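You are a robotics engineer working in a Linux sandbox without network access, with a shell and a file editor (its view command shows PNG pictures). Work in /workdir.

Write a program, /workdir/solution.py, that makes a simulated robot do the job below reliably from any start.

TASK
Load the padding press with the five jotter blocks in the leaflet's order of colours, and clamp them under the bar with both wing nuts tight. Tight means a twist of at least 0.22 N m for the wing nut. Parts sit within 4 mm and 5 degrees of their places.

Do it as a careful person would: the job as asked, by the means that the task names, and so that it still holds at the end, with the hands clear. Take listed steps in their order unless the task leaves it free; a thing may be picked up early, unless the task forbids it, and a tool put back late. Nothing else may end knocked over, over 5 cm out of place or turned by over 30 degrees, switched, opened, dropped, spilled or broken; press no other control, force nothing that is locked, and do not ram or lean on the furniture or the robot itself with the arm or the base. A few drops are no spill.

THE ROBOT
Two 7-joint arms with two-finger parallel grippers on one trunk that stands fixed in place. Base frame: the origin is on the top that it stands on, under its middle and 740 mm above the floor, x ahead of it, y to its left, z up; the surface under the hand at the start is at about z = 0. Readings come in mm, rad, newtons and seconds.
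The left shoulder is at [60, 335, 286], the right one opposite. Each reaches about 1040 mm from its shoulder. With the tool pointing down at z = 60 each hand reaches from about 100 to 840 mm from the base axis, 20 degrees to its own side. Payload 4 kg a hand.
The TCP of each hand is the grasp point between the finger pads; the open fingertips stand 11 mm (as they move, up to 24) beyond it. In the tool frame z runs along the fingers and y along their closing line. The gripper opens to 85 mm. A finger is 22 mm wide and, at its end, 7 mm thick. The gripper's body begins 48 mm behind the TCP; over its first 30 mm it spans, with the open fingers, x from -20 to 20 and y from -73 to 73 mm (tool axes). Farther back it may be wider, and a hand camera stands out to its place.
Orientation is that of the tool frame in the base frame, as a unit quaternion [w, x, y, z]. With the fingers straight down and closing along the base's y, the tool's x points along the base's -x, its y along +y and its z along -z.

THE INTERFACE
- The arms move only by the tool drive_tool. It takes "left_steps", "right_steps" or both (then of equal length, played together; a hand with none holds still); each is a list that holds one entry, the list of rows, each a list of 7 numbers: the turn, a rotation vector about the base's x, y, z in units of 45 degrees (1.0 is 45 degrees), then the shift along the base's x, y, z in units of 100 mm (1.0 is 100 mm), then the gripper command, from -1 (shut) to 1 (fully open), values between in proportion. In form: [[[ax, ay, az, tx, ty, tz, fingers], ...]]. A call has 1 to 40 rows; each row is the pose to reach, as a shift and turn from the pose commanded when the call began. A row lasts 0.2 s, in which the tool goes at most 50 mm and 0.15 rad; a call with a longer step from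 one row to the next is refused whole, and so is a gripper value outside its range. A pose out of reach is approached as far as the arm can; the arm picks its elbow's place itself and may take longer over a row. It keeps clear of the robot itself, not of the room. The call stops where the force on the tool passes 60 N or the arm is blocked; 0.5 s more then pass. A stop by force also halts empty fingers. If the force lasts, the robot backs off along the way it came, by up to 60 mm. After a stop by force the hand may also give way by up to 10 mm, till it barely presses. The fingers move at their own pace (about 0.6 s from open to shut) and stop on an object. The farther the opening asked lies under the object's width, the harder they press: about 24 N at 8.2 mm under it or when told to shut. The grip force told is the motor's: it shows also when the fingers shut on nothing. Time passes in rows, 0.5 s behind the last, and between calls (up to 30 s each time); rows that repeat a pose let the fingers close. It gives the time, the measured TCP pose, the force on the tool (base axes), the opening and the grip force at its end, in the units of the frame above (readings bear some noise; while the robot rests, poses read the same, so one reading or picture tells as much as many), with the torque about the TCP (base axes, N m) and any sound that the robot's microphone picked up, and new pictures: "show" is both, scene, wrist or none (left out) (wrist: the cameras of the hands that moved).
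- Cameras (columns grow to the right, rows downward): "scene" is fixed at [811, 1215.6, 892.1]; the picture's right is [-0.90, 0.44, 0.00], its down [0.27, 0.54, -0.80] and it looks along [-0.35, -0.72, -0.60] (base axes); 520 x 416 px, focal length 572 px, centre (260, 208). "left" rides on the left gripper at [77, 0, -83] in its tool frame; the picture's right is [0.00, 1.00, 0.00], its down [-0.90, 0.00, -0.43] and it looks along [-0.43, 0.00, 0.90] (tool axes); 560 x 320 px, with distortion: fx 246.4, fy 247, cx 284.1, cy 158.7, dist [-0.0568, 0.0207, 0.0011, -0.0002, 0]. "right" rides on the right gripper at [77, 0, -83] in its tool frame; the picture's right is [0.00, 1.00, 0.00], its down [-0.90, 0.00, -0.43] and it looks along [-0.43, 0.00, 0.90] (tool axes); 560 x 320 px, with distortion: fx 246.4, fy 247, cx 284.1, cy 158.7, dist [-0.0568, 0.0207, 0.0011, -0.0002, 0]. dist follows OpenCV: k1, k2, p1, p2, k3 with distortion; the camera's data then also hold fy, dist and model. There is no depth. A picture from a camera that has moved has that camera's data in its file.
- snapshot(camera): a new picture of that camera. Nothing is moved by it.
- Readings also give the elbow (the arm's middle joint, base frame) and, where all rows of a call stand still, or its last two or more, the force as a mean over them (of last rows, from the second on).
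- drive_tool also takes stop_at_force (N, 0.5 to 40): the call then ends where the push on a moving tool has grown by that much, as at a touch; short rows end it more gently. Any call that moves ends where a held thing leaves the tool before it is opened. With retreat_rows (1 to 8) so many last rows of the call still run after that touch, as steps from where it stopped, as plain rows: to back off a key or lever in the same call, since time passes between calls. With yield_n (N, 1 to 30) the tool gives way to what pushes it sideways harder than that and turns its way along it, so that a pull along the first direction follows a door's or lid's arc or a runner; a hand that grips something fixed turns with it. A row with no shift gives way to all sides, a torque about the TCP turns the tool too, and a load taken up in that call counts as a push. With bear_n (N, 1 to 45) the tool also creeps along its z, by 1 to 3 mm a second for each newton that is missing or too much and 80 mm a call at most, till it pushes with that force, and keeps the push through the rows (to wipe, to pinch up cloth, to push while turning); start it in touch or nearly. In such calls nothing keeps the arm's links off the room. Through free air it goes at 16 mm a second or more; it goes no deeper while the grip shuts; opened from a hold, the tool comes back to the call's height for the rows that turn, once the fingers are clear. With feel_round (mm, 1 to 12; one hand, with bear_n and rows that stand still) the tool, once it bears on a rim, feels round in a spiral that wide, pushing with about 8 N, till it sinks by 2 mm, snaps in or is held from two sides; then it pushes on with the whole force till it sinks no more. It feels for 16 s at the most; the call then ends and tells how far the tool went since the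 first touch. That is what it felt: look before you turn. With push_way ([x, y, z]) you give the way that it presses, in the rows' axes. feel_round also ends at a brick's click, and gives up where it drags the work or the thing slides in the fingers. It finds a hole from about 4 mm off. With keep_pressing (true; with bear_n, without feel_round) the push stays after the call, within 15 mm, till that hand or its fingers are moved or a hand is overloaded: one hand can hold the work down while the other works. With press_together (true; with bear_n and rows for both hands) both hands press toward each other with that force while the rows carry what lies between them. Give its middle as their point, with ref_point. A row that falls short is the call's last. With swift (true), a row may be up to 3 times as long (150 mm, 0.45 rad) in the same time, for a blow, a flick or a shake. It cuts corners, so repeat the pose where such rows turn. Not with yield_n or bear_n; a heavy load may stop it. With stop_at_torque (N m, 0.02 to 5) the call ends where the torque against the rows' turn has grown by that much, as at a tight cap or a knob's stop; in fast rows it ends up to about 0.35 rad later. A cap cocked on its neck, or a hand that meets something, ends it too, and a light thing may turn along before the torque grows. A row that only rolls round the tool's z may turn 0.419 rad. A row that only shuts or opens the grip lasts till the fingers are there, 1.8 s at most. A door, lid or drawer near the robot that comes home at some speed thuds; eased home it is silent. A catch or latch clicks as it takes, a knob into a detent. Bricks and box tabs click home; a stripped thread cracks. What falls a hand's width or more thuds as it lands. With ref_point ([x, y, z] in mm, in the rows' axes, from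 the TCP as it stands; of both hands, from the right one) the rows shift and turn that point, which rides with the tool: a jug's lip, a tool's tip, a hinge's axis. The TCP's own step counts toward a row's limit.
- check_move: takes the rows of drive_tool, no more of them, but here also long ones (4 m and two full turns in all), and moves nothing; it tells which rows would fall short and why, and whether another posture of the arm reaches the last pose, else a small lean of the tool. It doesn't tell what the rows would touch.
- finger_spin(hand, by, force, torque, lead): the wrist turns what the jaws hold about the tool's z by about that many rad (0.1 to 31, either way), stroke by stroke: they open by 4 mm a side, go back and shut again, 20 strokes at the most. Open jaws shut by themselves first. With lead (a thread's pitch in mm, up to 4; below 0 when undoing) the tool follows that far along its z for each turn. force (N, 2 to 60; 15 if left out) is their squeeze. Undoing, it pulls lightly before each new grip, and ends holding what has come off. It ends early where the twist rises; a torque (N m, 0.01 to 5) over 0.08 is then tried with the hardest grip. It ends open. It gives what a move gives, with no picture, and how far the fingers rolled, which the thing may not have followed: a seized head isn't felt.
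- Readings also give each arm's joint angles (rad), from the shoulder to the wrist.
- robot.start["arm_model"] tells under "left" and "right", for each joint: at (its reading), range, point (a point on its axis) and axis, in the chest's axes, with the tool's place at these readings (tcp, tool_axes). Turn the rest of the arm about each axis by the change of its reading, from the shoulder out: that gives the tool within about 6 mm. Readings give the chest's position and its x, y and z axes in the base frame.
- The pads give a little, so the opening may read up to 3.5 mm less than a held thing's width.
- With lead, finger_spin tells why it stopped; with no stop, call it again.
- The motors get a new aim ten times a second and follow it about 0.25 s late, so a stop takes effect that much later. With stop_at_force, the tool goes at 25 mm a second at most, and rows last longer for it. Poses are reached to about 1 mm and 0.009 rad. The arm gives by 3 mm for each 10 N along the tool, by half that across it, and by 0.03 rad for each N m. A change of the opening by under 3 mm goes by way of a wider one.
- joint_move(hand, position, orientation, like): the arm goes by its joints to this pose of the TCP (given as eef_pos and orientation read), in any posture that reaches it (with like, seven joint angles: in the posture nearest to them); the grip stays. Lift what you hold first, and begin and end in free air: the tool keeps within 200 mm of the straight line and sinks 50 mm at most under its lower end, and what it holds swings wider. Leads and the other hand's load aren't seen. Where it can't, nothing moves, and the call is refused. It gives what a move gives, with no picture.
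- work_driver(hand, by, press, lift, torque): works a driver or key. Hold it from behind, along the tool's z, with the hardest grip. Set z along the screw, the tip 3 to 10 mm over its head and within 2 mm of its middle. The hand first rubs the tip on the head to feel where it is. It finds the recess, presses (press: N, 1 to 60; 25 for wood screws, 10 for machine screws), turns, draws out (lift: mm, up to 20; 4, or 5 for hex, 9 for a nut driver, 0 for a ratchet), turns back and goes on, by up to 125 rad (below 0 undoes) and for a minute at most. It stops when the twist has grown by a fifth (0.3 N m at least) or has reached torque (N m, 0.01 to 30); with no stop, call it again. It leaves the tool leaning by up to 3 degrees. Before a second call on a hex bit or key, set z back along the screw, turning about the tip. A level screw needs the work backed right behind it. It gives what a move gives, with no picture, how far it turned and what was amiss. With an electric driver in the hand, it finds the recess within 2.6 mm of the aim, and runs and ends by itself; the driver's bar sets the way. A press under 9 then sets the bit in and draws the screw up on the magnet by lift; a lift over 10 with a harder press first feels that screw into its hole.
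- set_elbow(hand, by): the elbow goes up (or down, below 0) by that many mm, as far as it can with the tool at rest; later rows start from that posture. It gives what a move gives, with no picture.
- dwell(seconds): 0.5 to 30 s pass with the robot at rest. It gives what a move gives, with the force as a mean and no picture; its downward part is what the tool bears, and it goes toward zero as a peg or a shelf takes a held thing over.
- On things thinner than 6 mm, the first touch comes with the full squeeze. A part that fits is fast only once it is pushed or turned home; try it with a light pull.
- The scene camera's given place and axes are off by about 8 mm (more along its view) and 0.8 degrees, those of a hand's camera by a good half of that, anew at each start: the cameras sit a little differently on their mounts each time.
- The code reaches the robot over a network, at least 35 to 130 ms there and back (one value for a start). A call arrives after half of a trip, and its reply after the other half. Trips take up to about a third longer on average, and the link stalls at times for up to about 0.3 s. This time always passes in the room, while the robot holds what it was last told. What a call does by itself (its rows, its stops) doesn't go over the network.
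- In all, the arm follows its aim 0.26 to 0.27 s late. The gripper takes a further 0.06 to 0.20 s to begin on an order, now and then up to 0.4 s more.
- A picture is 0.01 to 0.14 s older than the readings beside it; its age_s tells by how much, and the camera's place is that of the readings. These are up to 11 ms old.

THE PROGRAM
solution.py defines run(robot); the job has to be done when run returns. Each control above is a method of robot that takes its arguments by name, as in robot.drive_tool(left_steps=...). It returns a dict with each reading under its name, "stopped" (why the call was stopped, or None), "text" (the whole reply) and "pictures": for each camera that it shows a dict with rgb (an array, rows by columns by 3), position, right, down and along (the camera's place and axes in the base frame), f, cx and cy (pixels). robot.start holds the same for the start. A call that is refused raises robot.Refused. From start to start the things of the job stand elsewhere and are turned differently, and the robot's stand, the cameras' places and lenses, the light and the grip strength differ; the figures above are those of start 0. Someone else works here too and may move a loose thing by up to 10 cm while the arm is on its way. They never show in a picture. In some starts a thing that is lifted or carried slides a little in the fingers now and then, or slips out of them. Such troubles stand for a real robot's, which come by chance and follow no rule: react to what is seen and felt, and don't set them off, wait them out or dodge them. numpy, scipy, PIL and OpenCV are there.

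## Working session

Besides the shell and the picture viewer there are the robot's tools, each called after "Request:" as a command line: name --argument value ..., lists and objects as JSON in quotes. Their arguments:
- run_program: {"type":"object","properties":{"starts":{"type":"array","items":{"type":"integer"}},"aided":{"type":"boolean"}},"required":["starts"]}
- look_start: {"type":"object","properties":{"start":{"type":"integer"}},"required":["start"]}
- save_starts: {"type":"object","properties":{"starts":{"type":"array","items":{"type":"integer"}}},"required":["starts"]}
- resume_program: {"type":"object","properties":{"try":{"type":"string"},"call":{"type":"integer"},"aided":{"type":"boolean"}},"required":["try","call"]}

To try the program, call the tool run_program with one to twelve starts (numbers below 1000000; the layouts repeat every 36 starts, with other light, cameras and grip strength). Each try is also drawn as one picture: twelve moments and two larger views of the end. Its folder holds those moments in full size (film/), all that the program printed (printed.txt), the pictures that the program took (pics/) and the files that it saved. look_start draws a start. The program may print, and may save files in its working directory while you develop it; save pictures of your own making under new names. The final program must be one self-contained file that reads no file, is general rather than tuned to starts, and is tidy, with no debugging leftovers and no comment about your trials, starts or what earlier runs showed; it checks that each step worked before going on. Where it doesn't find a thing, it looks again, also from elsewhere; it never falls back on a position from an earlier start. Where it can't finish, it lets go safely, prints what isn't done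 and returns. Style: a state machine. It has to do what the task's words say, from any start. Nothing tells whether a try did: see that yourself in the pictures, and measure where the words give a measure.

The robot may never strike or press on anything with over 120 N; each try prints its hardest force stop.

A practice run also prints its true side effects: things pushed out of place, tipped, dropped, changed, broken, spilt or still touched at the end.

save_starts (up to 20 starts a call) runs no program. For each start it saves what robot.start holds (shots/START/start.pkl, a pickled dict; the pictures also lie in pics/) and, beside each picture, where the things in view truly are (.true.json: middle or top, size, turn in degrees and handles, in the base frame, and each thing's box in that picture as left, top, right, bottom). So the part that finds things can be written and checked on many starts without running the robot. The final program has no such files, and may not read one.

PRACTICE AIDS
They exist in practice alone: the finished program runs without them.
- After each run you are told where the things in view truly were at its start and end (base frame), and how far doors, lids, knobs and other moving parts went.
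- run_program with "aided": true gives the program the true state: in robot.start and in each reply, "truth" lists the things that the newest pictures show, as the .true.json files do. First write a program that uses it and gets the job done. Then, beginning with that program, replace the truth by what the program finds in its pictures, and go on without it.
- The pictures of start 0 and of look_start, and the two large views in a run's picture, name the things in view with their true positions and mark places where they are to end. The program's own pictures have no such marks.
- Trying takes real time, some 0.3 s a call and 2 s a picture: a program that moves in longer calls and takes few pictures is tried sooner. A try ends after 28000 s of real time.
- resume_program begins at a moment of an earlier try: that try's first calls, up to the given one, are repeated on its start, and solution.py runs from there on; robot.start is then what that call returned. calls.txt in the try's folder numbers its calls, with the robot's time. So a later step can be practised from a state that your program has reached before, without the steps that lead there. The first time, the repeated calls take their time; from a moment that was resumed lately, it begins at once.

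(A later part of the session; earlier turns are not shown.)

Request:
run_program --starts '[73,76,47,48,49,50,51,52,53,54,55,78]'

```text
start 73: the program ran to its end; ended at 1146 s after 690 calls; force stops 0; side effects: none; picture: runs/035_start73/film.png
truly, at the start (base frame, mm): jotter block middle [315.0, -52.0, 8.0], turned -78.0 degrees; jotter block middle [-55.0, -239.0, 8.0], turned 9.0 degrees; jotter block middle [223.0, 86.0, 8.0], turned 47.0 degrees; jotter block middle [296.0, 256.0, 8.0], turned 115.0 degrees; jotter block middle [43.0, 159.0, 8.0], turned 29.0 degrees; pressing bar middle [218.0, -567.0, 9.0], turned -42.0 degrees; wing nut middle [-66.0, -358.0, 11.0], turned -51.0 degrees; leaflet middle [514.0, -122.0, 133.0], turned -89.0 degrees; paint brush middle [605.0, 300.0, 8.0], turned -78.0 degrees
truly, at the end (base frame, mm): jotter block middle [175.0, -149.0, 25.0], turned -90.0 degrees; jotter block middle [175.0, -150.0, 41.0], turned 89.0 degrees; jotter block middle [175.0, -149.0, 57.0], turned -90.0 degrees; jotter block middle [175.0, -150.0, 73.0], turned -90.0 degrees; jotter block middle [175.0, -150.0, 89.0], turned -91.0 degrees; pressing bar middle [176.0, -149.0, 106.0], turned 91.0 degrees; wing nut middle [175.0, -70.0, 126.0], turned -7.0 degrees; wing nut middle [175.0, -230.0, 126.0], turned 92.0 degrees; leaflet middle [514.0, -122.0, 133.0], turned -89.0 degrees
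The leaflet's order: blue, green, yellow, orange, pink
Done: the blocks are clamped under the bar, and both nuts resist 0.42 N m.
cpu 77 calls 690

start 76: the program ran to its end; ended at 1595 s after 774 calls; force stops 0; side effects: none; picture: runs/035_start76/film.png
truly, at the start (base frame, mm): jotter block middle [96.0, -118.0, 8.0], turned 17.0 degrees; jotter block middle [-112.0, 63.0, 8.0], turned -88.0 degrees; jotter block middle [363.0, 142.0, 8.0], turned 39.0 degrees; jotter block middle [253.0, -128.0, 8.0], turned 41.0 degrees; jotter block middle [380.0, -214.0, 8.0], turned -152.0 degrees; pressing bar middle [-188.0, 270.0, 9.0], turned -141.0 degrees; wing nut middle [93.0, 252.0, 11.0], turned -59.0 degrees; wing nut middle [-79.0, 198.0, 11.0], turned 84.0 degrees
truly, at the end (base frame, mm): jotter block middle [52.0, 124.0, 25.0], turned -45.0 degrees; jotter block middle [53.0, 124.0, 41.0], turned -44.0 degrees; jotter block middle [53.0, 123.0, 57.0], turned 136.0 degrees; jotter block middle [53.0, 125.0, 73.0], turned 135.0 degrees; jotter block middle [53.0, 124.0, 89.0], turned -45.0 degrees; pressing bar middle [52.0, 123.0, 106.0], turned 135.0 degrees; wing nut middle [110.0, 67.0, 126.0], turned 155.0 degrees; wing nut middle [-4.0, 180.0, 126.0], turned 135.0 degrees; leaflet middle [-167.0, -132.0, 133.0], turned 137.0 degrees
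The leaflet's order: blue, green, yellow, orange, pink
Setback: the blue block slipped out of the fingers.
Setback: the blue block slipped out of the fingers.
Setback: the blue block slipped out of the fingers.
Setback: the orange block slipped out of the fingers.
Setback: the bar slipped out of the fingers.
Setback: the bar slipped out of the fingers.
Setback: the bar slipped out of the fingers.
Setback: the wing nut slipped out of the fingers.
Setback: the wing nut slipped out of the fingers.
Done: the blocks are clamped under the bar, and both nuts resist 0.42 N m.
cpu 201 calls 774

start 47: the program ran to its end; ended at 1115 s after 599 calls; force stops 0; side effects: none; picture: runs/035_start47/film.png
truly, at the start (base frame, mm): jotter block middle [518.0, 288.0, 8.0], turned -61.0 degrees; jotter block middle [109.0, 111.0, 8.0], turned -47.0 degrees; jotter block middle [327.0, 567.0, 8.0], turned -121.0 degrees; jotter block middle [517.0, 554.0, 8.0], turned -153.0 degrees; jotter block middle [443.0, 167.0, 8.0], turned 33.0 degrees; pressing bar middle [286.0, 12.0, 9.0], turned 38.0 degrees; wing nut middle [-13.0, 86.0, 11.0], turned -27.0 degrees; leaflet middle [470.0, -79.0, 133.0], turned -143.0 degrees
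truly, at the end (base frame, mm): jotter block middle [299.0, 195.0, 25.0], turned 45.0 degrees; jotter block middle [300.0, 195.0, 41.0], turned 45.0 degrees; jotter block middle [299.0, 196.0, 57.0], turned -135.0 degrees; jotter block middle [299.0, 196.0, 73.0], turned -135.0 degrees; jotter block middle [300.0, 197.0, 89.0], turned 45.0 degrees; pressing bar middle [300.0, 195.0, 106.0], turned 45.0 degrees; wing nut middle [244.0, 138.0, 126.0], turned 45.0 degrees; leaflet middle [470.0, -79.0, 133.0], turned -143.0 degrees
The leaflet's order: blue, green, yellow, orange, pink
Done: the blocks are clamped under the bar, and both nuts resist 0.42 N m.
cpu 114 calls 599

start 48: the program ran to its end; ended at 1183 s after 629 calls; force stops 0; side effects: none; picture: runs/035_start48/film.png
truly, at the start (base frame, mm): jotter block middle [389.0, -230.0, 8.0], turned 83.0 degrees; jotter block middle [115.0, -149.0, 8.0], turned -138.0 degrees; jotter block middle [224.0, 39.0, 8.0], turned 35.0 degrees; jotter block middle [373.0, -24.0, 8.0], turned 150.0 degrees; pressing bar middle [377.0, -444.0, 9.0], turned -110.0 degrees; wing nut middle [171.0, -318.0, 11.0], turned -61.0 degrees; leaflet middle [585.0, -232.0, 133.0], turned -80.0 degrees; glue bottle middle [705.0, -770.0, 88.0], turned -90.0 degrees
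truly, at the end (base frame, mm): jotter block middle [274.0, -250.0, 26.0], turned 90.0 degrees; jotter block middle [274.0, -250.0, 41.0], turned 90.0 degrees; jotter block middle [274.0, -251.0, 57.0], turned -89.0 degrees; jotter block middle [273.0, -251.0, 73.0], turned 90.0 degrees; jotter block middle [273.0, -251.0, 89.0], turned 91.0 degrees; pressing bar middle [275.0, -250.0, 106.0], turned -90.0 degrees; wing nut middle [275.0, -170.0, 126.0], turned 114.0 degrees; wing nut middle [275.0, -330.0, 126.0], turned 58.0 degrees; leaflet middle [585.0, -232.0, 133.0], turned -80.0 degrees
The leaflet's order: blue, green, yellow, orange, pink
Setback: the blue block slipped out of the fingers.
Setback: the orange block slipped out of the fingers.
Done: the blocks are clamped under the bar, and both nuts resist 0.42 N m.
cpu 121 calls 629

start 49: the program ran to its end; ended at 1335 s after 785 calls; force stops 0; side effects: none; picture: runs/035_start49/film.png
truly, at the start (base frame, mm): jotter block middle [394.0, -109.0, 8.0], turned -66.0 degrees; jotter block middle [115.0, -617.0, 8.0], turned 173.0 degrees; jotter block middle [227.0, 143.0, 8.0], turned 115.0 degrees; jotter block middle [366.0, 30.0, 8.0], turned -107.0 degrees; jotter block middle [19.0, 147.0, 8.0], turned -154.0 degrees; pressing bar middle [226.0, -372.0, 9.0], turned 20.0 degrees; wing nut middle [384.0, -234.0, 11.0], turned -27.0 degrees; wing nut middle [330.0, -249.0, 11.0], turned 66.0 degrees; leaflet middle [557.0, -172.0, 133.0], turned -90.0 degrees
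truly, at the end (base frame, mm): jotter block middle [225.0, -101.0, 25.0], turned 90.0 degrees; jotter block middle [223.0, -101.0, 41.0], turned -90.0 degrees; jotter block middle [223.0, -101.0, 57.0], turned 90.0 degrees; jotter block middle [223.0, -100.0, 73.0], turned -90.0 degrees; jotter block middle [223.0, -100.0, 89.0], turned 90.0 degrees; pressing bar middle [224.0, -101.0, 106.0], turned 90.0 degrees; wing nut middle [225.0, -20.0, 126.0], turned 26.0 degrees; wing nut middle [225.0, -180.0, 126.0], turned -169.0 degrees; leaflet middle [557.0, -172.0, 133.0], turned -90.0 degrees
The leaflet's order: blue, green, yellow, orange, pink
Setback: the green block slipped out of the fingers.
Done: the blocks are clamped under the bar, and both nuts resist 0.42 N m.
cpu 78 calls 785

start 50: the program ran to its end; ended at 1052 s after 572 calls; force stops 0; side effects: none; picture: runs/035_start50/film.png
truly, at the start (base frame, mm): jotter block middle [185.0, 101.0, 8.0], turned -85.0 degrees; jotter block middle [32.0, -173.0, 8.0], turned 136.0 degrees; jotter block middle [328.0, 97.0, 8.0], turned -144.0 degrees; jotter block middle [277.0, 346.0, 8.0], turned -164.0 degrees; jotter block middle [54.0, 171.0, 8.0], turned 135.0 degrees; pressing bar middle [263.0, -354.0, 9.0], turned 81.0 degrees; wing nut middle [304.0, -520.0, 11.0], turned 153.0 degrees; leaflet middle [553.0, -64.0, 133.0], turned -78.0 degrees; paint brush middle [655.0, 350.0, 8.0], turned -78.0 degrees
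truly, at the end (base frame, mm): jotter block middle [225.0, -100.0, 25.0], turned 90.0 degrees; jotter block middle [225.0, -101.0, 41.0], turned 90.0 degrees; jotter block middle [225.0, -100.0, 57.0], turned -91.0 degrees; jotter block middle [226.0, -100.0, 73.0], turned -90.0 degrees; jotter block middle [226.0, -100.0, 89.0], turned 90.0 degrees; pressing bar middle [226.0, -100.0, 106.0], turned 90.0 degrees; wing nut middle [225.0, -180.0, 126.0], turned -149.0 degrees; wing nut middle [225.0, -20.0, 127.0], turned 0.0 degrees; leaflet middle [553.0, -64.0, 133.0], turned -78.0 degrees
The leaflet's order: blue, green, yellow, orange, pink
Done: the blocks are clamped under the bar, and both nuts resist 0.42 N m.
cpu 90 calls 572

start 51: the program ran to its end; ended at 963 s after 490 calls; force stops 0; side effects: none; picture: runs/035_start51/film.png
truly, at the start (base frame, mm): jotter block middle [389.0, -90.0, 8.0], turned 105.0 degrees; jotter block middle [240.0, -420.0, 8.0], turned 177.0 degrees; jotter block middle [261.0, -45.0, 8.0], turned 99.0 degrees; jotter block middle [463.0, 132.0, 8.0], turned -169.0 degrees; jotter block middle [136.0, 101.0, 8.0], turned -131.0 degrees; pressing bar middle [410.0, -679.0, 9.0], turned -91.0 degrees; wing nut middle [357.0, -514.0, 11.0], turned -108.0 degrees; leaflet middle [618.0, -224.0, 133.0], turned -100.0 degrees
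truly, at the end (base frame, mm): jotter block middle [274.0, -250.0, 26.0], turned 90.0 degrees; jotter block middle [274.0, -250.0, 41.0], turned -90.0 degrees; jotter block middle [275.0, -249.0, 57.0], turned 90.0 degrees; jotter block middle [275.0, -251.0, 73.0], turned 91.0 degrees; jotter block middle [276.0, -251.0, 89.0], turned 90.0 degrees; pressing bar middle [275.0, -251.0, 106.0], turned -89.0 degrees; wing nut middle [275.0, -170.0, 127.0], turned 162.0 degrees; wing nut middle [275.0, -330.0, 126.0], turned -114.0 degrees; leaflet middle [618.0, -224.0, 133.0], turned -100.0 degrees
The leaflet's order: blue, green, yellow, orange, pink
Setback: the orange block slipped out of the fingers.
Done: the blocks are clamped under the bar, and both nuts resist 0.42 N m.
cpu 91 calls 490

start 52: the program ran to its end; ended at 1075 s after 598 calls; force stops 0; side effects: none; picture: runs/035_start52/film.png
truly, at the start (base frame, mm): jotter block middle [179.0, -25.0, 8.0], turned 81.0 degrees; jotter block middle [441.0, -447.0, 8.0], turned 82.0 degrees; jotter block middle [413.0, -236.0, 8.0], turned 113.0 degrees; jotter block middle [390.0, -14.0, 8.0], turned -89.0 degrees; jotter block middle [215.0, 224.0, 8.0], turned -100.0 degrees; pressing bar middle [204.0, -492.0, 9.0], turned -137.0 degrees; wing nut middle [76.0, -694.0, 11.0], turned -112.0 degrees; wing nut middle [231.0, -623.0, 11.0], turned 71.0 degrees; leaflet middle [624.0, -278.0, 133.0], turned -94.0 degrees; paint brush middle [705.0, 200.0, 8.0], turned -78.0 degrees
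truly, at the end (base frame, mm): jotter block middle [275.0, -249.0, 25.0], turned 90.0 degrees; jotter block middle [276.0, -251.0, 41.0], turned -90.0 degrees; jotter block middle [276.0, -251.0, 57.0], turned 90.0 degrees; jotter block middle [275.0, -250.0, 73.0], turned -90.0 degrees; jotter block middle [274.0, -250.0, 89.0], turned -90.0 degrees; pressing bar middle [275.0, -251.0, 106.0], turned 91.0 degrees; wing nut middle [275.0, -330.0, 126.0], turned -127.0 degrees; wing nut middle [275.0, -170.0, 126.0], turned -74.0 degrees; leaflet middle [624.0, -278.0, 133.0], turned -94.0 degrees
The leaflet's order: blue, green, yellow, orange, pink
Setback: the fingers do not get down beside the green block.
Setback: the wing nut does not lie as it did a moment ago.
Done: the blocks are clamped under the bar, and both nuts resist 0.42 N m.
cpu 103 calls 598

start 53: the program ran to its end; ended at 1113 s after 679 calls; force stops 0; side effects: none; picture: runs/035_start53/film.png
truly, at the start (base frame, mm): jotter block middle [178.0, 330.0, 8.0], turned -138.0 degrees; jotter block middle [380.0, -140.0, 8.0], turned -170.0 degrees; jotter block middle [136.0, 79.0, 8.0], turned 60.0 degrees; jotter block middle [434.0, 498.0, 8.0], turned 118.0 degrees; jotter block middle [253.0, 496.0, 8.0], turned 79.0 degrees; pressing bar middle [407.0, 100.0, 9.0], turned -106.0 degrees; wing nut middle [149.0, -235.0, 11.0], turned 23.0 degrees; wing nut middle [410.0, -259.0, 11.0], turned 89.0 degrees; leaflet middle [597.0, 196.0, 133.0], turned -93.0 degrees; paint brush middle [705.0, 600.0, 8.0], turned -78.0 degrees
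truly, at the end (base frame, mm): jotter block middle [274.0, 151.0, 25.0], turned 90.0 degrees; jotter block middle [272.0, 149.0, 41.0], turned -89.0 degrees; jotter block middle [273.0, 150.0, 57.0], turned 90.0 degrees; jotter block middle [273.0, 150.0, 73.0], turned 90.0 degrees; jotter block middle [273.0, 149.0, 89.0], turned -89.0 degrees; pressing bar middle [274.0, 149.0, 106.0], turned -90.0 degrees; wing nut middle [275.0, 70.0, 126.0], turned 68.0 degrees; wing nut middle [275.0, 230.0, 126.0], turned 19.0 degrees; leaflet middle [597.0, 196.0, 133.0], turned -93.0 degrees
The leaflet's order: blue, green, yellow, orange, pink
Done: the blocks are clamped under the bar, and both nuts resist 0.42 N m.
cpu 74 calls 679

start 54: the program ran to its end; ended at 1055 s after 571 calls; force stops 0; side effects: none; picture: runs/035_start54/film.png
truly, at the start (base frame, mm): jotter block middle [390.0, -106.0, 8.0], turned 35.0 degrees; jotter block middle [201.0, -477.0, 8.0], turned -31.0 degrees; jotter block middle [174.0, -347.0, 8.0], turned 90.0 degrees; jotter block middle [242.0, -36.0, 8.0], turned -152.0 degrees; jotter block middle [391.0, 85.0, 8.0], turned -23.0 degrees; wing nut middle [399.0, -349.0, 11.0], turned 63.0 degrees; wing nut middle [326.0, -605.0, 11.0], turned 59.0 degrees; leaflet middle [606.0, -218.0, 133.0], turned -82.0 degrees; paint brush middle [705.0, 200.0, 8.0], turned -78.0 degrees; glue bottle middle [705.0, -770.0, 88.0], turned -90.0 degrees
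truly, at the end (base frame, mm): jotter block middle [275.0, -251.0, 25.0], turned -90.0 degrees; jotter block middle [274.0, -250.0, 41.0], turned 90.0 degrees; jotter block middle [274.0, -251.0, 57.0], turned 90.0 degrees; jotter block middle [274.0, -250.0, 73.0], turned -90.0 degrees; jotter block middle [275.0, -251.0, 89.0], turned -90.0 degrees; pressing bar middle [276.0, -251.0, 106.0], turned 90.0 degrees; wing nut middle [275.0, -170.0, 126.0], turned 84.0 degrees; wing nut middle [275.0, -330.0, 126.0], turned 65.0 degrees; leaflet middle [606.0, -218.0, 133.0], turned -82.0 degrees
The leaflet's order: blue, green, yellow, orange, pink
Setback: the green block does not lie as it did a moment ago.
Done: the blocks are clamped under the bar, and both nuts resist 0.42 N m.
cpu 106 calls 571

start 55: the program ran to its end; ended at 1244 s after 622 calls; force stops 0; side effects: none; picture: runs/035_start55/film.png
truly, at the start (base frame, mm): jotter block middle [20.0, 189.0, 8.0], turned 5.0 degrees; jotter block middle [203.0, -139.0, 8.0], turned 2.0 degrees; jotter block middle [454.0, 379.0, 8.0], turned -80.0 degrees; jotter block middle [207.0, 324.0, 8.0], turned -172.0 degrees; jotter block middle [212.0, 426.0, 8.0], turned -8.0 degrees; pressing bar middle [306.0, -312.0, 9.0], turned -46.0 degrees; wing nut middle [101.0, -245.0, 11.0], turned 53.0 degrees; wing nut middle [311.0, -153.0, 11.0], turned -158.0 degrees; leaflet middle [545.0, 25.0, 133.0], turned -103.0 degrees; paint brush middle [655.0, 550.0, 8.0], turned -78.0 degrees
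truly, at the end (base frame, mm): jotter block middle [224.0, 101.0, 25.0], turned -90.0 degrees; jotter block middle [222.0, 99.0, 41.0], turned 90.0 degrees; jotter block middle [222.0, 100.0, 57.0], turned -90.0 degrees; jotter block middle [222.0, 100.0, 73.0], turned 90.0 degrees; jotter block middle [221.0, 100.0, 89.0], turned -90.0 degrees; pressing bar middle [223.0, 99.0, 106.0], turned -90.0 degrees; wing nut middle [225.0, 180.0, 126.0], turned 156.0 degrees; wing nut middle [225.0, 20.0, 126.0], turned 8.0 degrees; leaflet middle [545.0, 25.0, 133.0], turned -103.0 degrees
The leaflet's order: blue, green, yellow, orange, pink
Setback: the blue block slipped out of the fingers.
Setback: the yellow block slipped out of the fingers.
Setback: the bar slipped out of the fingers.
Done: the blocks are clamped under the bar, and both nuts resist 0.42 N m.
cpu 112 calls 622

start 78: the program ran to its end; ended at 1329 s after 724 calls; force stops 0; side effects: none; picture: runs/035_start78/film.png
truly, at the start (base frame, mm): jotter block middle [307.0, -45.0, 8.0], turned -134.0 degrees; jotter block middle [-100.0, 288.0, 8.0], turned 162.0 degrees; jotter block middle [298.0, 105.0, 8.0], turned -33.0 degrees; jotter block middle [159.0, -135.0, 8.0], turned 36.0 degrees; jotter block middle [359.0, -220.0, 8.0], turned -75.0 degrees; pressing bar middle [-275.0, 251.0, 9.0], turned 129.0 degrees; wing nut middle [7.0, 457.0, 11.0], turned -37.0 degrees; wing nut middle [149.0, 339.0, 11.0], turned -131.0 degrees
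truly, at the end (base frame, mm): jotter block middle [54.0, 125.0, 25.0], turned 135.0 degrees; jotter block middle [53.0, 124.0, 41.0], turned -46.0 degrees; jotter block middle [54.0, 124.0, 57.0], turned -45.0 degrees; jotter block middle [52.0, 124.0, 73.0], turned 135.0 degrees; jotter block middle [52.0, 123.0, 89.0], turned -45.0 degrees; pressing bar middle [53.0, 123.0, 106.0], turned 135.0 degrees; wing nut middle [-4.0, 180.0, 126.0], turned 129.0 degrees; wing nut middle [110.0, 67.0, 126.0], turned -60.0 degrees; leaflet middle [-191.0, -111.0, 133.0], turned 140.0 degrees
The leaflet's order: blue, green, yellow, orange, pink
Done: the blocks are clamped under the bar, and both nuts resist 0.42 N m.
cpu 132 calls 724
```

```bash
cd /workdir; cat src/00_head.py src/10_parts.py; grep -h 'RESULT\|lowered\|calib\|in hand' runs/035_start55/log.txt | cut -c1-150
```

```text
"""Load the padding press with five jotter blocks and clamp them with the bar and two wing nuts.

Lengths are in mm, angles in rad, forces in N.  A pose is a 4 x 4 matrix in the base frame.
"""
import collections
import copy
import functools
import itertools

import cv2
import numpy as np
from scipy import ndimage
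from scipy.optimize import least_squares
from scipy.spatial.transform import Rotation

HANDS = ("left", "right")
UP = np.array([0.0, 0.0, 1.0])


# ---------------------------------------------------------------- poses

def pose(position=(0, 0, 0), turn=(0, 0, 0)):
    """A pose from a position and a rotation vector."""
    T = np.eye(4)
    T[:3, :3] = Rotation.from_rotvec(turn).as_matrix()
    T[:3, 3] = position
    return T


def flat(x, y, z=0.0, yaw=0.0):
    """The pose of a thing that lies level."""
    return pose((x, y, z), (0, 0, yaw))


def pointing_down(position, yaw, lean=0.0):
    """A tool pose; the camera is on the side opposite to yaw and a lean lifts it."""
    return flat(*position, yaw) @ pose(turn=(0, np.pi + lean, 0))


def shifted(T, shift):
    T = T.copy()
    T[:3, 3] += shift
    return T


def apply(T, points):
    return np.asarray(points, float) @ T[:3, :3].T + T[:3, 3]


def inverse(T):
    return np.linalg.inv(T)


def yaw_of(T):
    return np.arctan2(T[1, 0], T[0, 0])


def tilt_of(T):
    return np.arccos(np.clip(T[2, 2], -1, 1))


def turn_between(A, B):
    """The rotation vector, in base axes, that takes pose A to pose B."""
    return Rotation.from_matrix(B[:3, :3] @ A[:3, :3].T).as_rotvec()


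def apart(A, B):
    """The distance and the angle between two poses."""
    return norm(A[:3, 3] - B[:3, 3]), norm(turn_between(A, B))


def turned_like(T, other):
    """A two-ended thing's pose, taken the way round that is nearer to another pose."""
    return T if T[:3, 0] @ other[:3, 0] >= 0 else T @ flat(0, 0, 0, np.pi)


def wrap(angle, period=2 * np.pi):
    return (angle + period / 2) % period - period / 2


def norm(v):
    return np.linalg.norm(v, axis=-1)


def unit(v):
    return v / np.maximum(norm(v), 1e-9)[..., None]


def first(option):
    return option[0]


def grid(*axes):
    return np.array(list(itertools.product(*axes)), float)


def spins(axis, angles):
    """Rotation matrices about one unit axis."""
    K = np.cross(np.eye(3), axis)
    s, c = np.sin(angles)[:, None, None], np.cos(angles)[:, None, None]
    return np.eye(3) + s * K + (1 - c) * (K @ K)


# ---------------------------------------------------------------- the things of the job

class Box:
    """A box in a thing's own frame, from its lowest to its highest corner."""

    def __init__(self, low, high, colour=None, holes=()):
        self.low, self.high = np.minimum(low, high) * 1.0, np.maximum(low, high) * 1.0
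        self.middle, self.half = (self.low + self.high) / 2, (self.high - self.low) / 2
        self.colour, self.holes = colour, holes

    def corners(self):
        return grid(*zip(self.low, self.high))

    def grown(self, by):
        return Box(self.low - by, self.high + by)

    def spheres(self):
        """Spheres that fill a flat box."""
        radius = self.half[2] + 3
        spans = [np.linspace(6 - half, half - 6, int(half / 8) + 1) for half in self.half[:2]]
        return np.c_[grid(*spans, [self.middle[2]], [radius])]

    def distance(self, points):
        d = np.abs(points - self.middle) - self.half
        return norm(np.maximum(d, 0)) + np.minimum(d.max(-1), 0)

    def entry(self, eye, ways):
        """How far along each way from the eye the box is met; infinite where it is missed."""
        ways = np.where(np.abs(ways) < 1e-9, 1e-9, ways)
        a, b = (self.low - eye) / ways, (self.high - eye) / ways
        near, far = np.minimum(a, b).max(-1), np.maximum(a, b).min(-1)
        return np.where((near < far) & (far > 0), near, np.inf)

    @functools.lru_cache(maxsize=None)
    def edges(self, step):
        """Points along the edges, each with the edge's direction and its two faces' normals."""
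        found = []
        for k in range(3):
            i, j = (k + 1) % 3, (k + 2) % 3
            count = max(int(2 * self.half[k] / step), 1)
            for si, sj in grid((-1, 1), (-1, 1)):
                along, front, side = np.eye(3)[k], si * np.eye(3)[i], sj * np.eye(3)[j]
                for t in (np.arange(count) + 0.5) / count * 2 - 1:
                    found.append((self.middle + (front + side + t * along) * self.half, along, front, side))
        for (x, radius), angle in itertools.product(self.holes, np.radians(range(0, 360, 18))):
            out = np.array([np.cos(angle), np.sin(angle), 0])
            found.append(((x, 0, self.high[2]) + radius * out, np.cross(UP, out), UP, -out))
        return np.array(found)


# A loose part's frame lies in the middle of its underside, x along its length.
BLOCK = Box((-55, -27.5, 0), (55, 27.5, 16))
BAR = Box((-100, -24, 0), (100, 24, 18), "brown", holes=[(-80, 5.3), (80, 5.3)])
NUT = Box((-20.5, -9, 0), (20.5, 9, 22))
HUB_TOP, HUB_RADIUS, BORE_RADIUS, PITCH = 10.3, 8.3, 4.1, 1.25
WING = np.array([(8.3, 12.5), (12.5, 21.5), (18.7, 21.5), (20.5, 16.0), (16.0, 5.5), (9.0, 1.0)])
ON_SIDE, ON_WINGS = np.radians([90, 121])    # how far a nut that has fallen over is rolled

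# The press's frame lies on the bench under its middle; the guides are on its +y side.
PLATE_TOP, GUIDE_TOP, STUD_TOP, STUD_X = 16.0, 94.0, 126.0, 80.0
STACK_FOOT, BAR_TOP, THREAD_TOP = 18.0, 116.0, 122.5
PLATE = Box((-110, -55, 0), (110, 60, PLATE_TOP), "tan")
GUIDES = [Box((s * x0, y0, PLATE_TOP), (s * 66, y1, GUIDE_TOP), "brown")
          for s in (-1, 1) for x0, y0, y1 in ((34, 28.5, 40.4), (56.5, 4, 30))]
STUDS = [Box((s * STUD_X - 4, -4, PLATE_TOP), (s * STUD_X + 4, 4, STUD_TOP)) for s in (-1, 1)]
PRESS = [PLATE] + GUIDES + STUDS

# Where things may lie and where the arms may go, in the press's frame.
BENCH = Box((-640, -315, -40), (640, 420, 0))
CARRY_ZONE = Box((-600, -250, 0), (600, 400, 310))
WALLS = [Box((-2000, 505, -900), (2000, 1500, 2000)), Box((750, -2000, -900), (1800, 2000, 2000)),
         Box((-2000, -400, -900), (-820, 2000, 300)), Box((-620, 380, 0), (-320, 525, 30)),
         Box((470, 380, 0), (570, 525, 190))]
LEVEL = Box((-2000, -2000, -100), (2000, 2000, 0))

# The leaflet's frame lies on the bench under the middle of the sheet's lower edge.
SHEET_POSE = pose((0, 0, 6), (np.radians(60), 0, 0))
SHEET = Box((-210, -6, -5), (210, 297, 0))
LEAFLET_ZONE = Box((-400, 30, 0), (400, 525, 268))
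LEAFLET_FOOT = Box((-210, 70, 0), (210, 195, 120))
PANELS = grid((188, 55), (-160, -80, 0, 80, 160))[:, ::-1]
STEP_ICONS = [(-55, 254), (25, 254), (105, 254), (185, 254), (-135, 123)]

== calibrate  call 8  t 7 
calib right [225.1 100.2 0.0 | -0.0 -0.0 -90.1] [-0.5 -2.0 -4.0 | -0.1 -0.1 -0.2] 0.86 1171
== calibrate  call 16  t 28 
calib left [225.2 100.2 0.0 | -0.0 -0.0 -90.1] [-1.8 0.5 -5.9 | -0.1 0.1 0.3] 0.87 1152
in hand [0.2 0.0 -0.9 | 0.0 0.5 -0.0] 0.72
in hand [-0.6 0.0 -0.2 | -0.0 1.5 0.0] 0.71
lowered [-0.5 -0.6 20.4 | 0.1 0.3 0.2]
RESULT blue block [-0.4 -0.1 18.0 | -0.2 0.0 -0.1] 0.8 0.97 1.00
in hand [0.4 -0.0 -1.1 | 0.0 -0.4 -0.0] 0.77
in hand [-0.0 0.0 -0.0 | 0.0 -0.0 0.0] 0.76
lowered [0.4 -1.7 33.5 | -0.3 0.0 179.8]
RESULT green block [1.0 -2.4 34.2 | -0.4 0.1 179.8] 1.9 0.97 1.00
RESULT green block [1.4 -1.9 33.5 | 0.3 -0.7 179.8] 2.0 1.00 0.90
in hand [-0.2 0.0 -0.5 | 0.0 -0.0 0.0] 1.00
in hand [-0.1 0.0 -0.1 | -0.0 0.0 -0.0] 1.00
lowered [0.8 -1.3 49.3 | -0.3 -0.5 -180.0]
RESULT yellow block [-0.3 -1.5 50.3 | -1.5 -0.1 179.9] 0.9 0.94 0.96
in hand [-0.7 0.0 -0.9 | -0.0 0.1 -0.0] 0.92
in hand [0.0 -0.0 0.0 | -0.0 -0.0 0.0] 0.96
lowered [-0.1 -0.9 65.1 | -0.0 0.0 0.3]
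RESULT orange block [0.4 -1.4 65.6 | -0.2 -0.1 0.2] 0.8 0.97 1.00
in hand [1.7 0.0 -0.8 | -0.0 -0.2 -0.0] 1.00
in hand [-0.1 0.0 0.0 | -0.0 0.0 0.0] 0.94
in hand [0.2 0.0 -0.5 | 0.0 -0.1 0.0] 1.00
in hand [0.0 0.0 0.0 | 0.0 -0.0 0.0] 1.00
lowered [-0.6 -1.2 81.3 | -0.1 0.1 -179.9]
RESULT pink block [-0.2 -1.1 81.7 | -0.8 0.3 180.0] 0.5 0.94 1.00
RESULT pink block [-0.4 -1.8 81.8 | -0.1 -0.5 -180.0] 1.2 1.00 1.00
in hand [0.3 0.0 -1.2 | -0.0 0.1 0.0] 0.95
in hand [0.1 0.0 -0.1 | 0.0 -0.1 -0.0] 0.92
lowered [0.4 -0.1 96.5 | -0.1 -0.3 179.8]
RESULT bar [0.4 0.2 97.1 | -0.7 -0.0 179.9] 1.0 0.87 1.00
```

```bash
cd /workdir; cat src/35_fit.py src/42_slab.py; cat exp/debug.py; cat tools/lib.py
```

```text
# ---------------------------------------------------------------- fitting shapes to edges

ROUGH, FINE = (14, 14, 10, 7, 5), (3, 2, 2)


def edge_marks(view, T, box, reach, solids):
    """Where a picture shows a box's edges, within reach pixels of where they are expected.

    A long reach goes by the outline of the box's colour, a short one by any sharp step.
    Gives the edge points, the ways across them in the picture, the places along those, and weights.
    """
    points, along, front, side = box.edges(4.0).transpose(1, 0, 2)
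    to_eye = unit(apply(inverse(T), view.eye) - points)
    a, b = (to_eye * front).sum(1), (to_eye * side).sum(1)
    rough = reach > max(FINE)
    if rough:
        keep = (a * b < 0) & (box.distance(points + side) > 0.5)
    else:
        keep = (np.maximum(a, b) > 0.05) & (points[:, 2] > box.low[2])
    keep &= view.sees(apply(T, points + 0.3 * (front + side)), solids, 3)
    points, along, outward = points[keep], along[keep], (front + side)[keep]
    uv = view.project(apply(T, points))
    tangent = view.project(apply(T, points + along)) - uv
    weight, tangent = np.minimum(norm(tangent), 1.0), unit(tangent)
    across = tangent[:, ::-1] * (1, -1)
    across *= np.sign(((view.project(apply(T, points + outward)) - uv) * across).sum(1))[:, None]
    if not len(points):
        return points, across, weight, weight
    steps = np.linspace(-reach - 1, reach + 1, 45)
    strip = (uv[:, None, None] + steps[:, None, None] * across[:, None, None]
             + [[-1.5], [0], [1.5]] * tangent[:, None, None])
    if rough:
        profile = read(view.patch(box.colour), strip).mean(2)
        strength = np.maximum(profile[:, :-4] - profile[:, 4:], 0) * 2 * view.shows(strip[:, 4:, 1])
    else:
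        profile = read(view.tones, strip).mean(2)
        strength = norm(profile[:, :-8] - profile[:, 8:]) / 20
    steps = steps[(45 - strength.shape[1]) // 2:][:strength.shape[1]]
    peak = (strength * np.exp(-0.5 * (steps / reach) ** 2)).argmax(1)
    height = strength[np.arange(len(peak)), peak]
    crest = np.maximum(strength - height[:, None] / 2, 0) * (np.abs(steps - steps[peak, None]) < 1.3)
    place = (uv * across).sum(1) + crest @ steps / (crest.sum(1) + 1e-9)
    found = (height > 0.25) & (peak > 0) & (peak < len(steps) - 1)
    return points, across, place, weight * np.minimum(height, 1) * found + 1e-9


def fit(views, boxes, T, spread, solids=(), reaches=ROUGH + FINE, mount_spread=np.zeros(6)):
    """Move a shape from pose T until its edges lie on those in the views.

    The spreads tell how far off the pose and the cameras' common mount may be, in their own axes.
    Gives the pose, the change of the mount, and the share and the number of edge points that agree.
    """
    spread, x = np.r_[spread, mount_spread], np.zeros(12)
    free, cameras = np.flatnonzero(spread), [view.pose for view in views]

    def poses(x):
        change = x * spread
        return T @ pose(change[:3], change[3:6]), pose(change[6:9], change[9:])

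    def misses(x):
        thing, mount = poses(x)
        return np.concatenate([(view.project(apply(thing, points), camera @ mount) * across).sum(1) - place
                               for view, camera, (points, across, place, _) in zip(views, cameras, marks)])

    for reach in reaches:
        thing = poses(x)[0]
        hiding = list(solids) + [(thing, box) for box in boxes]
        marks = [[np.concatenate(part) for part in zip(*[edge_marks(view, thing, box, reach, hiding)
                                                         for box in boxes if box.colour])] for view in views]
        trust, miss = np.concatenate([mark[3] for mark in marks]), misses(x)
        J = np.array([(misses(x + 1e-3 * np.eye(12)[k]) - miss) / 1e-3 for k in free]).T
        step = np.zeros(len(free))
        for scale in reach * np.geomspace(1, 0.25, 8):
            weight = trust / (scale ** 2 + (miss + J @ step) ** 2) / 4
            step = np.linalg.solve(J.T @ (J * weight[:, None]) + np.eye(len(free)), -J.T @ (weight * miss) - x[free])
        x[free] += step
        for view, camera in zip(views, cameras):
            view.pose = camera @ poses(x)[1]
    agree = (np.abs(misses(x)) < 1.0) & (trust > 0.05)
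    return *poses(x), agree.sum() / max(len(agree), 1), agree.sum()


# ---------------------------------------------------------------- finding the loose parts

def shows_colour(view, T, box, unseen=0.0):
    """The share of a slab's top that has its colour in a view."""
    uv = view.project(apply(T, grid(*[np.linspace(6 - half, half - 6, 7) for half in box.half[:2]], [box.high[2]])))
    shown = view.shows(uv)
    return read(view.patch(box.colour), uv)[shown].mean() if shown.mean() > 0.25 + 0.5 * unseen else unseen


def find_slab(view, box, solids):
    """The pose of a block or the bar on the bench and how well it matches, or None and 0."""
    view, (a, b), top = view.without(solids), box.half[:2], box.high[2]
    inside = grid(np.linspace(-a + 7, a - 7, 7), (-b + 6, 0, b - 6), [top])
    beside = grid(np.linspace(-a, a, 6), (-b - 14, b + 14), [top / 2])
    beyond = grid((-a - 14, a + 14), (-b + 8, 0, b - 8), [top / 2])
    layers = [(inside, box.colour, 1), (beside, box.colour, -0.8), (beyond, box.colour, -0.8)]
    best = (None, 0.0)
    for seed, length, width, _ in view.blobs(box.colour, top, 40):
        if length < a or width < b * 0.7 or norm(seed[:2, 3]) > 1100:
            continue
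        poses = grid(*[(-30, -15, 0, 15, 30)] * 2, np.radians(range(0, 180, 15))) + (*seed[:2, 3], 0)
        T, score = best_match([view], layers, poses, (12, 12, 0.2))
        if score > 0.45:
            T, _, share, _ = fit([view], [box], T, (15, 15, 0, 0, 0, 0.2), solids, (7, 5) + FINE)
            whole = view.sees(apply(T, inside)).mean()
            if share > 0.5 and score * whole > best[1]:
                best = (T, score * whole)
    return best


import time, pickle, io, os, traceback
np.set_printoptions(suppress=True, precision=2, linewidth=170)
LOG = None; COUNT = [0]; SHOTS = []; RESUME = None
def note(*a):
    global LOG
    LOG = LOG or open('log.txt', 'w'); print(*a, file=LOG, flush=True)
def rel(A, B):
    D = inverse(A) @ B; return '[%.1f %.1f %.1f | %.1f %.1f %.1f]' % (*D[:3, 3], *np.degrees(turn_between(np.eye(4), D)))
class _P(pickle.Pickler):
    def persistent_id(s, o):
        if isinstance(o, type) and globals().get(o.__name__) is o and o.__module__ == Job.__module__: return o.__name__
        if o is s.robot: return 'robot'
class _U(pickle.Unpickler):
    def persistent_load(s, k): return s.robot if k == 'robot' else globals()[k]
def checkpoint(job, state):
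    note('== %s  call %d  t %.0f' % (state.__name__, COUNT[0], job.cell.readings['time']), job.part.name if job.part else '')
    if state.__name__ in ('take_stock', 'plan_fetch'): return
    r = job.cell.readings; job.cell.readings = {k: v for k, v in r.items() if k != 'pictures'}
    with open('state_%d.pkl' % COUNT[0], 'wb') as f:
        p = _P(f); p.robot = job.cell.robot; p.dump((job, state.__name__))
    job.cell.readings = r
def load_state(f, robot=None):
    u = _U(open(f, 'rb')); u.robot = robot; return u.load()
_call, _picture, _view_of = Cell.call, Cell.picture, Cell.view_of
def call(self, name, **kw):
    COUNT[0] += 1; r = _call(self, name, **kw)
    if name == 'dwell': return r
    h = kw.get('hand') or ('left' if 'left_steps' in kw else 'right')
    extra = ' '.join(l for l in r.get('text', '').split('\n') if not l.startswith(('left_', 'right_', 'time', 'chest', 'stopped')) and 'joints allow' not in l)
    note('  #%d %.1f' % (COUNT[0], r['time']), name[:5], h[0], np.array(r[h + '_eef_pos']), 'F', np.array(r[h + '_ft_force']), 'M', np.array(r[h + '_moment']), 'w', r[h + '_grip_width'],
         ('off %.2f' % np.abs(np.array(r[h + '_joint angles']) - kw['like']).max()) if 'like' in kw else '', (r['stopped'] or '').split('; the commanded')[0][:200], extra.strip()[:300])
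    return r
def picture(self, camera):
    COUNT[0] += 1; return _picture(self, camera)
def view_of(self, picture, T=None, error=0.025):
    v = _view_of(self, picture, T, error); note('  #%d picture %d' % (COUNT[0], len(SHOTS)))
    SHOTS.append(dict(picture={k: (cv2.imencode('.png', x)[1] if k == 'rgb' else x) for k, x in picture.items()}, pose=v.pose, error=error, call=COUNT[0], spheres=np.vstack([MAST] + [a.spheres() for a in self.arms]),
                      tools=[a.tool for a in self.arms], holds=[a.hold if a.held else None for a in self.arms]))
    return v
Cell.call, Cell.picture, Cell.view_of = call, picture, view_of
def upgrade(job):
    for a in job.cell.arms: a.chain.__dict__.setdefault('trail', [])
    if hasattr(job, 'shaken'): return
    job.shaken = False; c = job.cell; c.promise = np.exp(-(norm(SPOTS / (480, 260, np.inf))) ** 2) * 0.2
    for p in c.parts:
        n = Nut() if isinstance(p, Nut) else Slab(p.name, p.box, 0, 0)
        p.profile, p.handle = n.profile, n.handle; p.astray = False; p.failed = set(); p.last = None if p.pose is None else p.pose[:3, 3]
    for a in c.arms: a.span = a.held.width if a.held else None
    if job.part and job.part.pose is None and not any(a.held for a in c.arms): job.part.lose(c.busy.tool)
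STOP = None
_stock = Job.take_stock
def take_stock(self):
    if STOP is not None and len(self.cell.fitted()) >= STOP: return None
    return _stock(self)
Job.take_stock = take_stock
def run(robot):
    t0 = time.process_time()
    try:
        if RESUME:
            job, state = load_state(RESUME, robot); job.cell.readings = robot.start; COUNT[0] = int(RESUME.split('_')[-1][:-4]); upgrade(job)
        else:
            job, state = Job(robot), 'take_stock'
        job.run(getattr(job, state))
    except Exception:
        print(traceback.format_exc()[-900:])
    finally:
        pickle.dump(SHOTS, open('shots.pkl', 'wb')); print('cpu %.0f calls %d' % (time.process_time() - t0, COUNT[0]))
import sys,glob,pickle,json,time; sys.path.insert(0,'/workdir/tools')
from common import start,truth
exec(''.join(open(f).read() for f in sorted(glob.glob('/workdir/src/*.py'))))
np.set_printoptions(suppress=True,precision=2,linewidth=170)
def save(name,im): cv2.imwrite('/workdir/view/'+name+'.png',np.clip(im,0,255).astype(np.uint8)[...,::-1])
def tile(ims,cols):
    H=max(i.shape[0] for i in ims);W=max(i.shape[1] for i in ims)
    ims=[cv2.copyMakeBorder(np.clip(i,0,255).astype(np.uint8),0,H-i.shape[0],0,W-i.shape[1],cv2.BORDER_CONSTANT) for i in ims]
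    while len(ims)%cols: ims.append(np.zeros_like(ims[0]))
    return np.vstack([np.hstack(ims[r:r+cols]) for r in range(0,len(ims),cols)])
def rundir(run): return glob.glob(f'/workdir/runs/{run}')[0]
_S={}
def shots(run):
    if run not in _S: _S[run]=pickle.load(open(rundir(run)+'/shots.pkl','rb'))
    return _S[run]
def shot(run,k):
    s=shots(run)[k]; p=dict(s['picture']); p['rgb']=cv2.imdecode(p['rgb'],cv2.IMREAD_UNCHANGED)
    v=View(p,s['pose'],s['error']); v.hide(s['spheres']); v.pic=p; v.tools=s['tools']; v.holds=s['holds']; v.call=s['call']; return v
class _U(pickle.Unpickler):
    def persistent_load(s,k): return None if k=='robot' else globals()[k]
def state(run,call):
    fs=sorted(int(f.split('_')[-1][:-4]) for f in glob.glob(rundir(run)+'/state_*.pkl')); n=max(f for f in fs if f<=call)
    out=_U(open(rundir(run)+f"/state_{n}.pkl","rb")).load()
    for a in out[0].cell.arms: a.chain.__dict__.setdefault("refused",[]); a.chain.__dict__.setdefault("trail",[])
    return out
def note(*a): print(*a)
def rel(A,B):
    D=inverse(A)@B; return '[%.1f %.1f %.1f | %.1f %.1f %.1f]'%(*D[:3,3],*np.degrees(turn_between(np.eye(4),D)))
def overlay(v,things,z=3,crop=True):
    im=cv2.resize(np.clip(v.rgb,0,255).astype(np.uint8),None,fx=z,fy=z,interpolation=cv2.INTER_CUBIC); al=[]
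    for T,b in things:
        P=edge_marks(v,T,b,2,things)[0]; uv=(v.project(apply(T,P))+.5)*z-.5; al+=list(uv)
        for u in uv: cv2.circle(im,tuple((u*16).round().astype(int)),14,(255,0,0),-1,cv2.LINE_AA,4)
    if not crop or not al: return im
    uv=np.array(al); lo=np.maximum(uv.min(0)-25,0).astype(int); hi=(uv.max(0)+25).astype(int)
    return im[lo[1]:hi[1],lo[0]:hi[0]]
def things(i):
    out={}
    for cam in ('scene','left','right'):
        for t in json.load(open(f'/workdir/shots/{i%36}/pics/000_{cam}.true.json'))['things']: out[tuple(t['centre'])]=t
    return list(out.values())
def all_things(run):
    return things(int(run.split('start')[1]))
PR=json.load(open('/workdir/tools/press_rough.json'))
def press_of(i): x,y,w=PR[str(i%36)]; return flat(x,y,0,np.radians(w))
def start_views(i):
    s=start(i); vs=[View(p,told_pose(p),.025 if c=='scene' else .02) for c,p in s['pictures'].items()]
    chains={h:Chain(s['arm_model'][h],np.array(s['chest position'])) for h in HANDS}
    sp=np.vstack([MAST]+[np.vstack([pedestal(chains[h]),arm_spheres(chains[h],np.array(s[h+'_joint angles']),hand_spheres(85))[0]]) for h in HANDS])
    for v in vs: v.hide(sp)
    return vs
def true_leaflet(i):
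    l=[flat(*t['centre'][:2],0,np.radians(t['yaw']))@flat(0,-92) for t in things(i) if t['name']=='leaflet']
    return l[0] if l else None
def rectified(v,L,s=1.2):
    u,w=np.meshgrid(np.arange(-250,250,1/s),np.arange(320,-20,-1/s)); uv=v.project(apply(L,on_sheet(np.c_[u.ravel(),w.ravel()])))
    im=read(v.rgb,uv); im[~v.shows(uv)]*=.4; return im.reshape(u.shape+(3,))
```

```bash
cd /workdir; ls runs/035_start55 | grep -v state_ | head -20; ls runs/035_start55/film | head -30; sed -n 1,175p src/60_cell.py
```

```text
calls.txt
film
film.png
log.txt
pics
printed.txt
shots.pkl
solution.py
00_0s.png
01_34s.png
02_99s.png
03_144s.png
04_220s.png
05_296s.png
06_459s.png
07_622s.png
08_776s.png
09_907s.png
10_1118s.png
11_1244s.png


# ---------------------------------------------------------------- what is known of the bench

# How a hand meets a part: its lean about the closing line, its place along the part, its turn from
# square, the lift of its pads, and how far the part lies rolled about its length.
Grasp = collections.namedtuple("Grasp", "lean offset skew rise roll", defaults=(0, 0, 0, 0, 0))
LEANS = (0, 0.15, -0.15, 0.3, -0.3, 0.45, -0.45, 0.6, -0.6, 0.75, -0.75, 0.9)
DETOUR = 1.5               # what it costs to lay a part down and pick it up afresh
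SNUG, TIGHT = 0.2, 0.42    # N m: a nut bears on the bar; it is tight with room to spare


class Part:
    """A loose part of the job."""

    ROLLS = ()      # how far it may lie rolled about its length
    PLAY = 0.0      # how far off its tilt may be seen
    INLAND = 0.0    # how far from the bench's edge it is safe to put down

    def __init__(self, name, box, profile, handle):
        self.name, self.box, self.width = name, box, 2 * box.half[1]
        self.profile, self.handle = profile, handle    # its corners as seen from an end; where it is gripped
        self.pose, self.error = None, np.inf           # where it rests and how far off that may be
        self.last = None                               # where it was last known to be
        self.astray = False                            # whether it may lie otherwise than flat on the bench
        self.fitted = False                            # whether it has its place in the press
        self.failed = set()                            # grasps that did not work where it rests

    def seen_at(self, T, error):
        if self.pose is not None:
            T = turned_like(T, self.pose)
        if self.last is None or norm(T[:3, 3] - self.last) > 35:
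            self.failed = set()
        self.pose, self.last, self.error = T, T[:3, 3], error

    def lose(self, T):
        """Forget how the part lies; it is somewhere near a pose."""
        self.pose, self.last, self.error, self.astray, self.fitted = None, T[:3, 3], np.inf, True, False

    def found_at(self, T):
        """Take a pose in any attitude, squared to the level if it is nearly so."""
        roll = self.roll_of(T)
        ground = T @ inverse(self.lying(roll))
        x, y, z = apply(T, self.handle) - apply(self.lying(roll), self.handle)
        level = tilt_of(ground) < self.PLAY
        self.astray = not (level and z < 5 and roll == 0)
        self.seen_at(flat(x, y, z * (z >= 5), yaw_of(ground)) @ self.lying(roll) if level else T, 3.0)

    def roll_of(self, T):
        """The way of lying that is nearest to a pose."""
        roll = np.arctan2(T[2, 1], T[2, 2])
        return np.copysign(min(self.ROLLS, key=lambda rest: abs(rest - abs(roll))), roll)

    def lying(self, roll):
        """Its pose when it is rolled about its length and touches the ground, its handle over the origin."""
        T = pose(turn=(roll, 0, 0))
        return shifted(T, (0, -apply(T, self.handle)[1], -apply(T, self.profile)[:, 2].min()))

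    def tool_for(self, grasp):
        """The tool's pose in the part's frame, with the pads just off the ground."""
        tip, sin, cos = fingertip(self.spans(grasp)[0]), np.sin(grasp.lean), np.cos(grasp.lean)
        x = grasp.offset + (tip - 5) * sin - 6 * np.clip(grasp.lean / 0.5, -1, 1) * cos
        z = grasp.rise + 2 + tip * cos + 11 * abs(sin)
        return inverse(self.lying(grasp.roll)) @ flat(0, 0, 0, grasp.skew) @ pointing_down((x, 0, z), 0, grasp.lean)


class Slab(Part):
    """A jotter block or the bar."""

    FITTING_GRASPS = (Grasp(), Grasp(0.26, -8), Grasp(-0.15, 5), Grasp(0.4, -14))
    ROLLS, PLAY, INLAND = (0, ON_SIDE), 0.07, 120.0
    locate = staticmethod(locate_slab)

    def __init__(self, name, box, level, entry):
        super().__init__(name, box, box.corners(), box.middle)
        self.seat = flat(0, 0 if box.holes else -0.7, STACK_FOOT + level * BLOCK.high[2])
        self.entry = entry    # the height at which it meets the guides or the studs

    def spans(self, grasp):
        """Its least and its greatest width between the pads."""
        return [2 * self.box.half[2 if grasp.roll else 1]] * 2

    def grasps(self, T):
        """All grasps of it at T, each with its cost."""
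        ways = [(0, 0, 3), (0, 0, 7)] if self.astray else [(0, 0, 0)]
        if abs(T[2, 1]) > 0.55:
            ways += [(skew, ON_SIDE, self.width - 22) for skew in (0, np.pi)]
        return [(abs(lean) + 1.5 * abs(share) + rise / 10, Grasp(lean, share * self.box.half[0], skew, rise, roll))
                for lean in LEANS for share in (0, -0.35, 0.35, -0.7, 0.7) for skew, roll, rise in ways]

    def sighted(self, view, solids):
        """Its pose on the bench, found anywhere in a close view, or None."""
        T, score = find_slab(view, self.box, solids)
        return T if score > 0.4 else None

    def refined(self, view, T, solids):
        """Its pose from a view just above T, or None."""
        found, _, share, count = fit([view], [self.box], T, (5, 5, 0, 0, 0, 0.1), solids, (8, 5) + FINE)
        note('refined', rel(T, found), '%.2f' % share, count)  # dbg
        return found if share > 0.65 and count > 12 and shows_colour(view, found, self.box) > 0.6 else None

    def in_hand(self, arm):
        """Its pose in the tool frame, as it may have slid in the fingers."""
        view, T = arm.look(), arm.tool @ arm.hold
        if self.box.holes:
            rims = np.vstack([circle(radius, self.box.high[2], 24) + [(x, 0, 0), (0, 0, 0)]
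                              for x, radius in self.box.holes])
            poses = nudged(T, grid(np.arange(-15, 15.1, 0.5), [0], [0], [0]))
            T = poses[outline_match(view, rims, poses).argmax()]
        T, _, share, _ = fit([view], [self.box], T, (6, 0, 3, 0, 0.1, 0), reaches=(14, 10, 7, 5) + FINE)
        note('in hand', rel(arm.tool @ arm.hold, T), '%.2f' % share)  # dbg
        return inverse(arm.tool) @ T if share > 0.5 else arm.hold


class Nut(Part):
    """A wing nut."""

    FITTING_GRASPS = (Grasp(),)
    ROLLS, PLAY, INLAND = (0, ON_SIDE, ON_WINGS), 0.45, 190.0
    locate = staticmethod(locate_nut)

    def __init__(self):
        profile = [(0, side * y, z) for side in (-1, 1) for y, z in ((9, 0), (9, HUB_TOP), (1.75, 22))]
        super().__init__("wing nut", NUT, profile, (0, 0, WING[3, 1]))
        self.stud = None    # the x of its stud in the press's frame
        self.twist = 0.0    # the torque that it last stood up to

    def spans(self, grasp):
        """Its least and its greatest width between the pads; met askew, it may turn in them."""
        length, sin, cos = 2 * NUT.half[0], abs(np.sin(grasp.skew)), abs(np.cos(grasp.skew))
        wings = min(length * sin, (22 + 2 * abs(grasp.offset)) * sin / max(cos, 0.1))
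        if grasp.roll:
            return (length, length) if cos < 0.1 else (HUB_TOP, max(wings, 2 * self.handle[2]))
        return self.width, max(wings, self.width)

    def clamps(self):
        return self.fitted and self.twist >= TIGHT and self.pose[2, 3] < BAR_TOP + 3

    def grasps(self, T):
        """All grasps of it at T, each with its cost."""
        roll = abs(self.roll_of(T))
        return [(cost + abs(lean) + abs(offset) / 6, Grasp(lean, offset, skew, rise, roll))
                for lean in LEANS + (1.1,) for offset in (0, -5, 5) for cost, skew, rise in self.skews(roll, lean)]

    def skews(self, roll, lean):
        """Cost, skew and rise of the ways to meet it; a fallen one is best stood up by its wing tips."""
        skews = np.radians(range(-75, 91, 15))
        if not roll:
            return [(abs(skew) + abs(np.sin(2 * skew)), skew, 1.0 * self.astray) for skew in skews]
        by_tips = [(np.clip(5 * (roll - righted), 0, 2 * DETOUR), skew, -0.7)
                   for skew, righted in ((-np.pi / 2, 0.9 + lean), (np.pi / 2, 1.3 - lean))]
        return by_tips + [(4 * DETOUR, skew + end, 0) for skew in skews[1:-1:2] for end in (0, np.pi)]

    def sighted(self, view, solids):
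        found = [fit_nut([view], self.pose, (5, 5, 0))] + find_nuts(view, solids)
        near = [T for T, hub, wings in found if hub + wings > 0.85 and apart(T, self.pose)[0] < 25]
        return near[0] if near else self.refined(view, self.pose, solids)

    def refined(self, view, T, solids):
        found, hub, wings = fit_nut([view], T, (4, 4, 0), 0.3)
        note('refined', rel(T, found), '%.2f %.2f' % (hub, wings))  # dbg
        return found if hub + wings > 0.54 else None

    def in_hand(self, arm):
        """Its pose in the tool frame; the fingers hide it, and touch tells its height."""
        return arm.hold


# Where a missing part is looked for, in the press's frame: on the bench, the plate and the bar.
SPOTS = grid(range(-620, 621, 40), range(-325, 401, 40), [10])
SPOTS[PLATE.distance(SPOTS) < 1, 2] += PLATE_TOP
SPOTS[BAR.distance(SPOTS * (1, 1, 0)) < 1, 2] = BAR_TOP + 10


class Cell:
```

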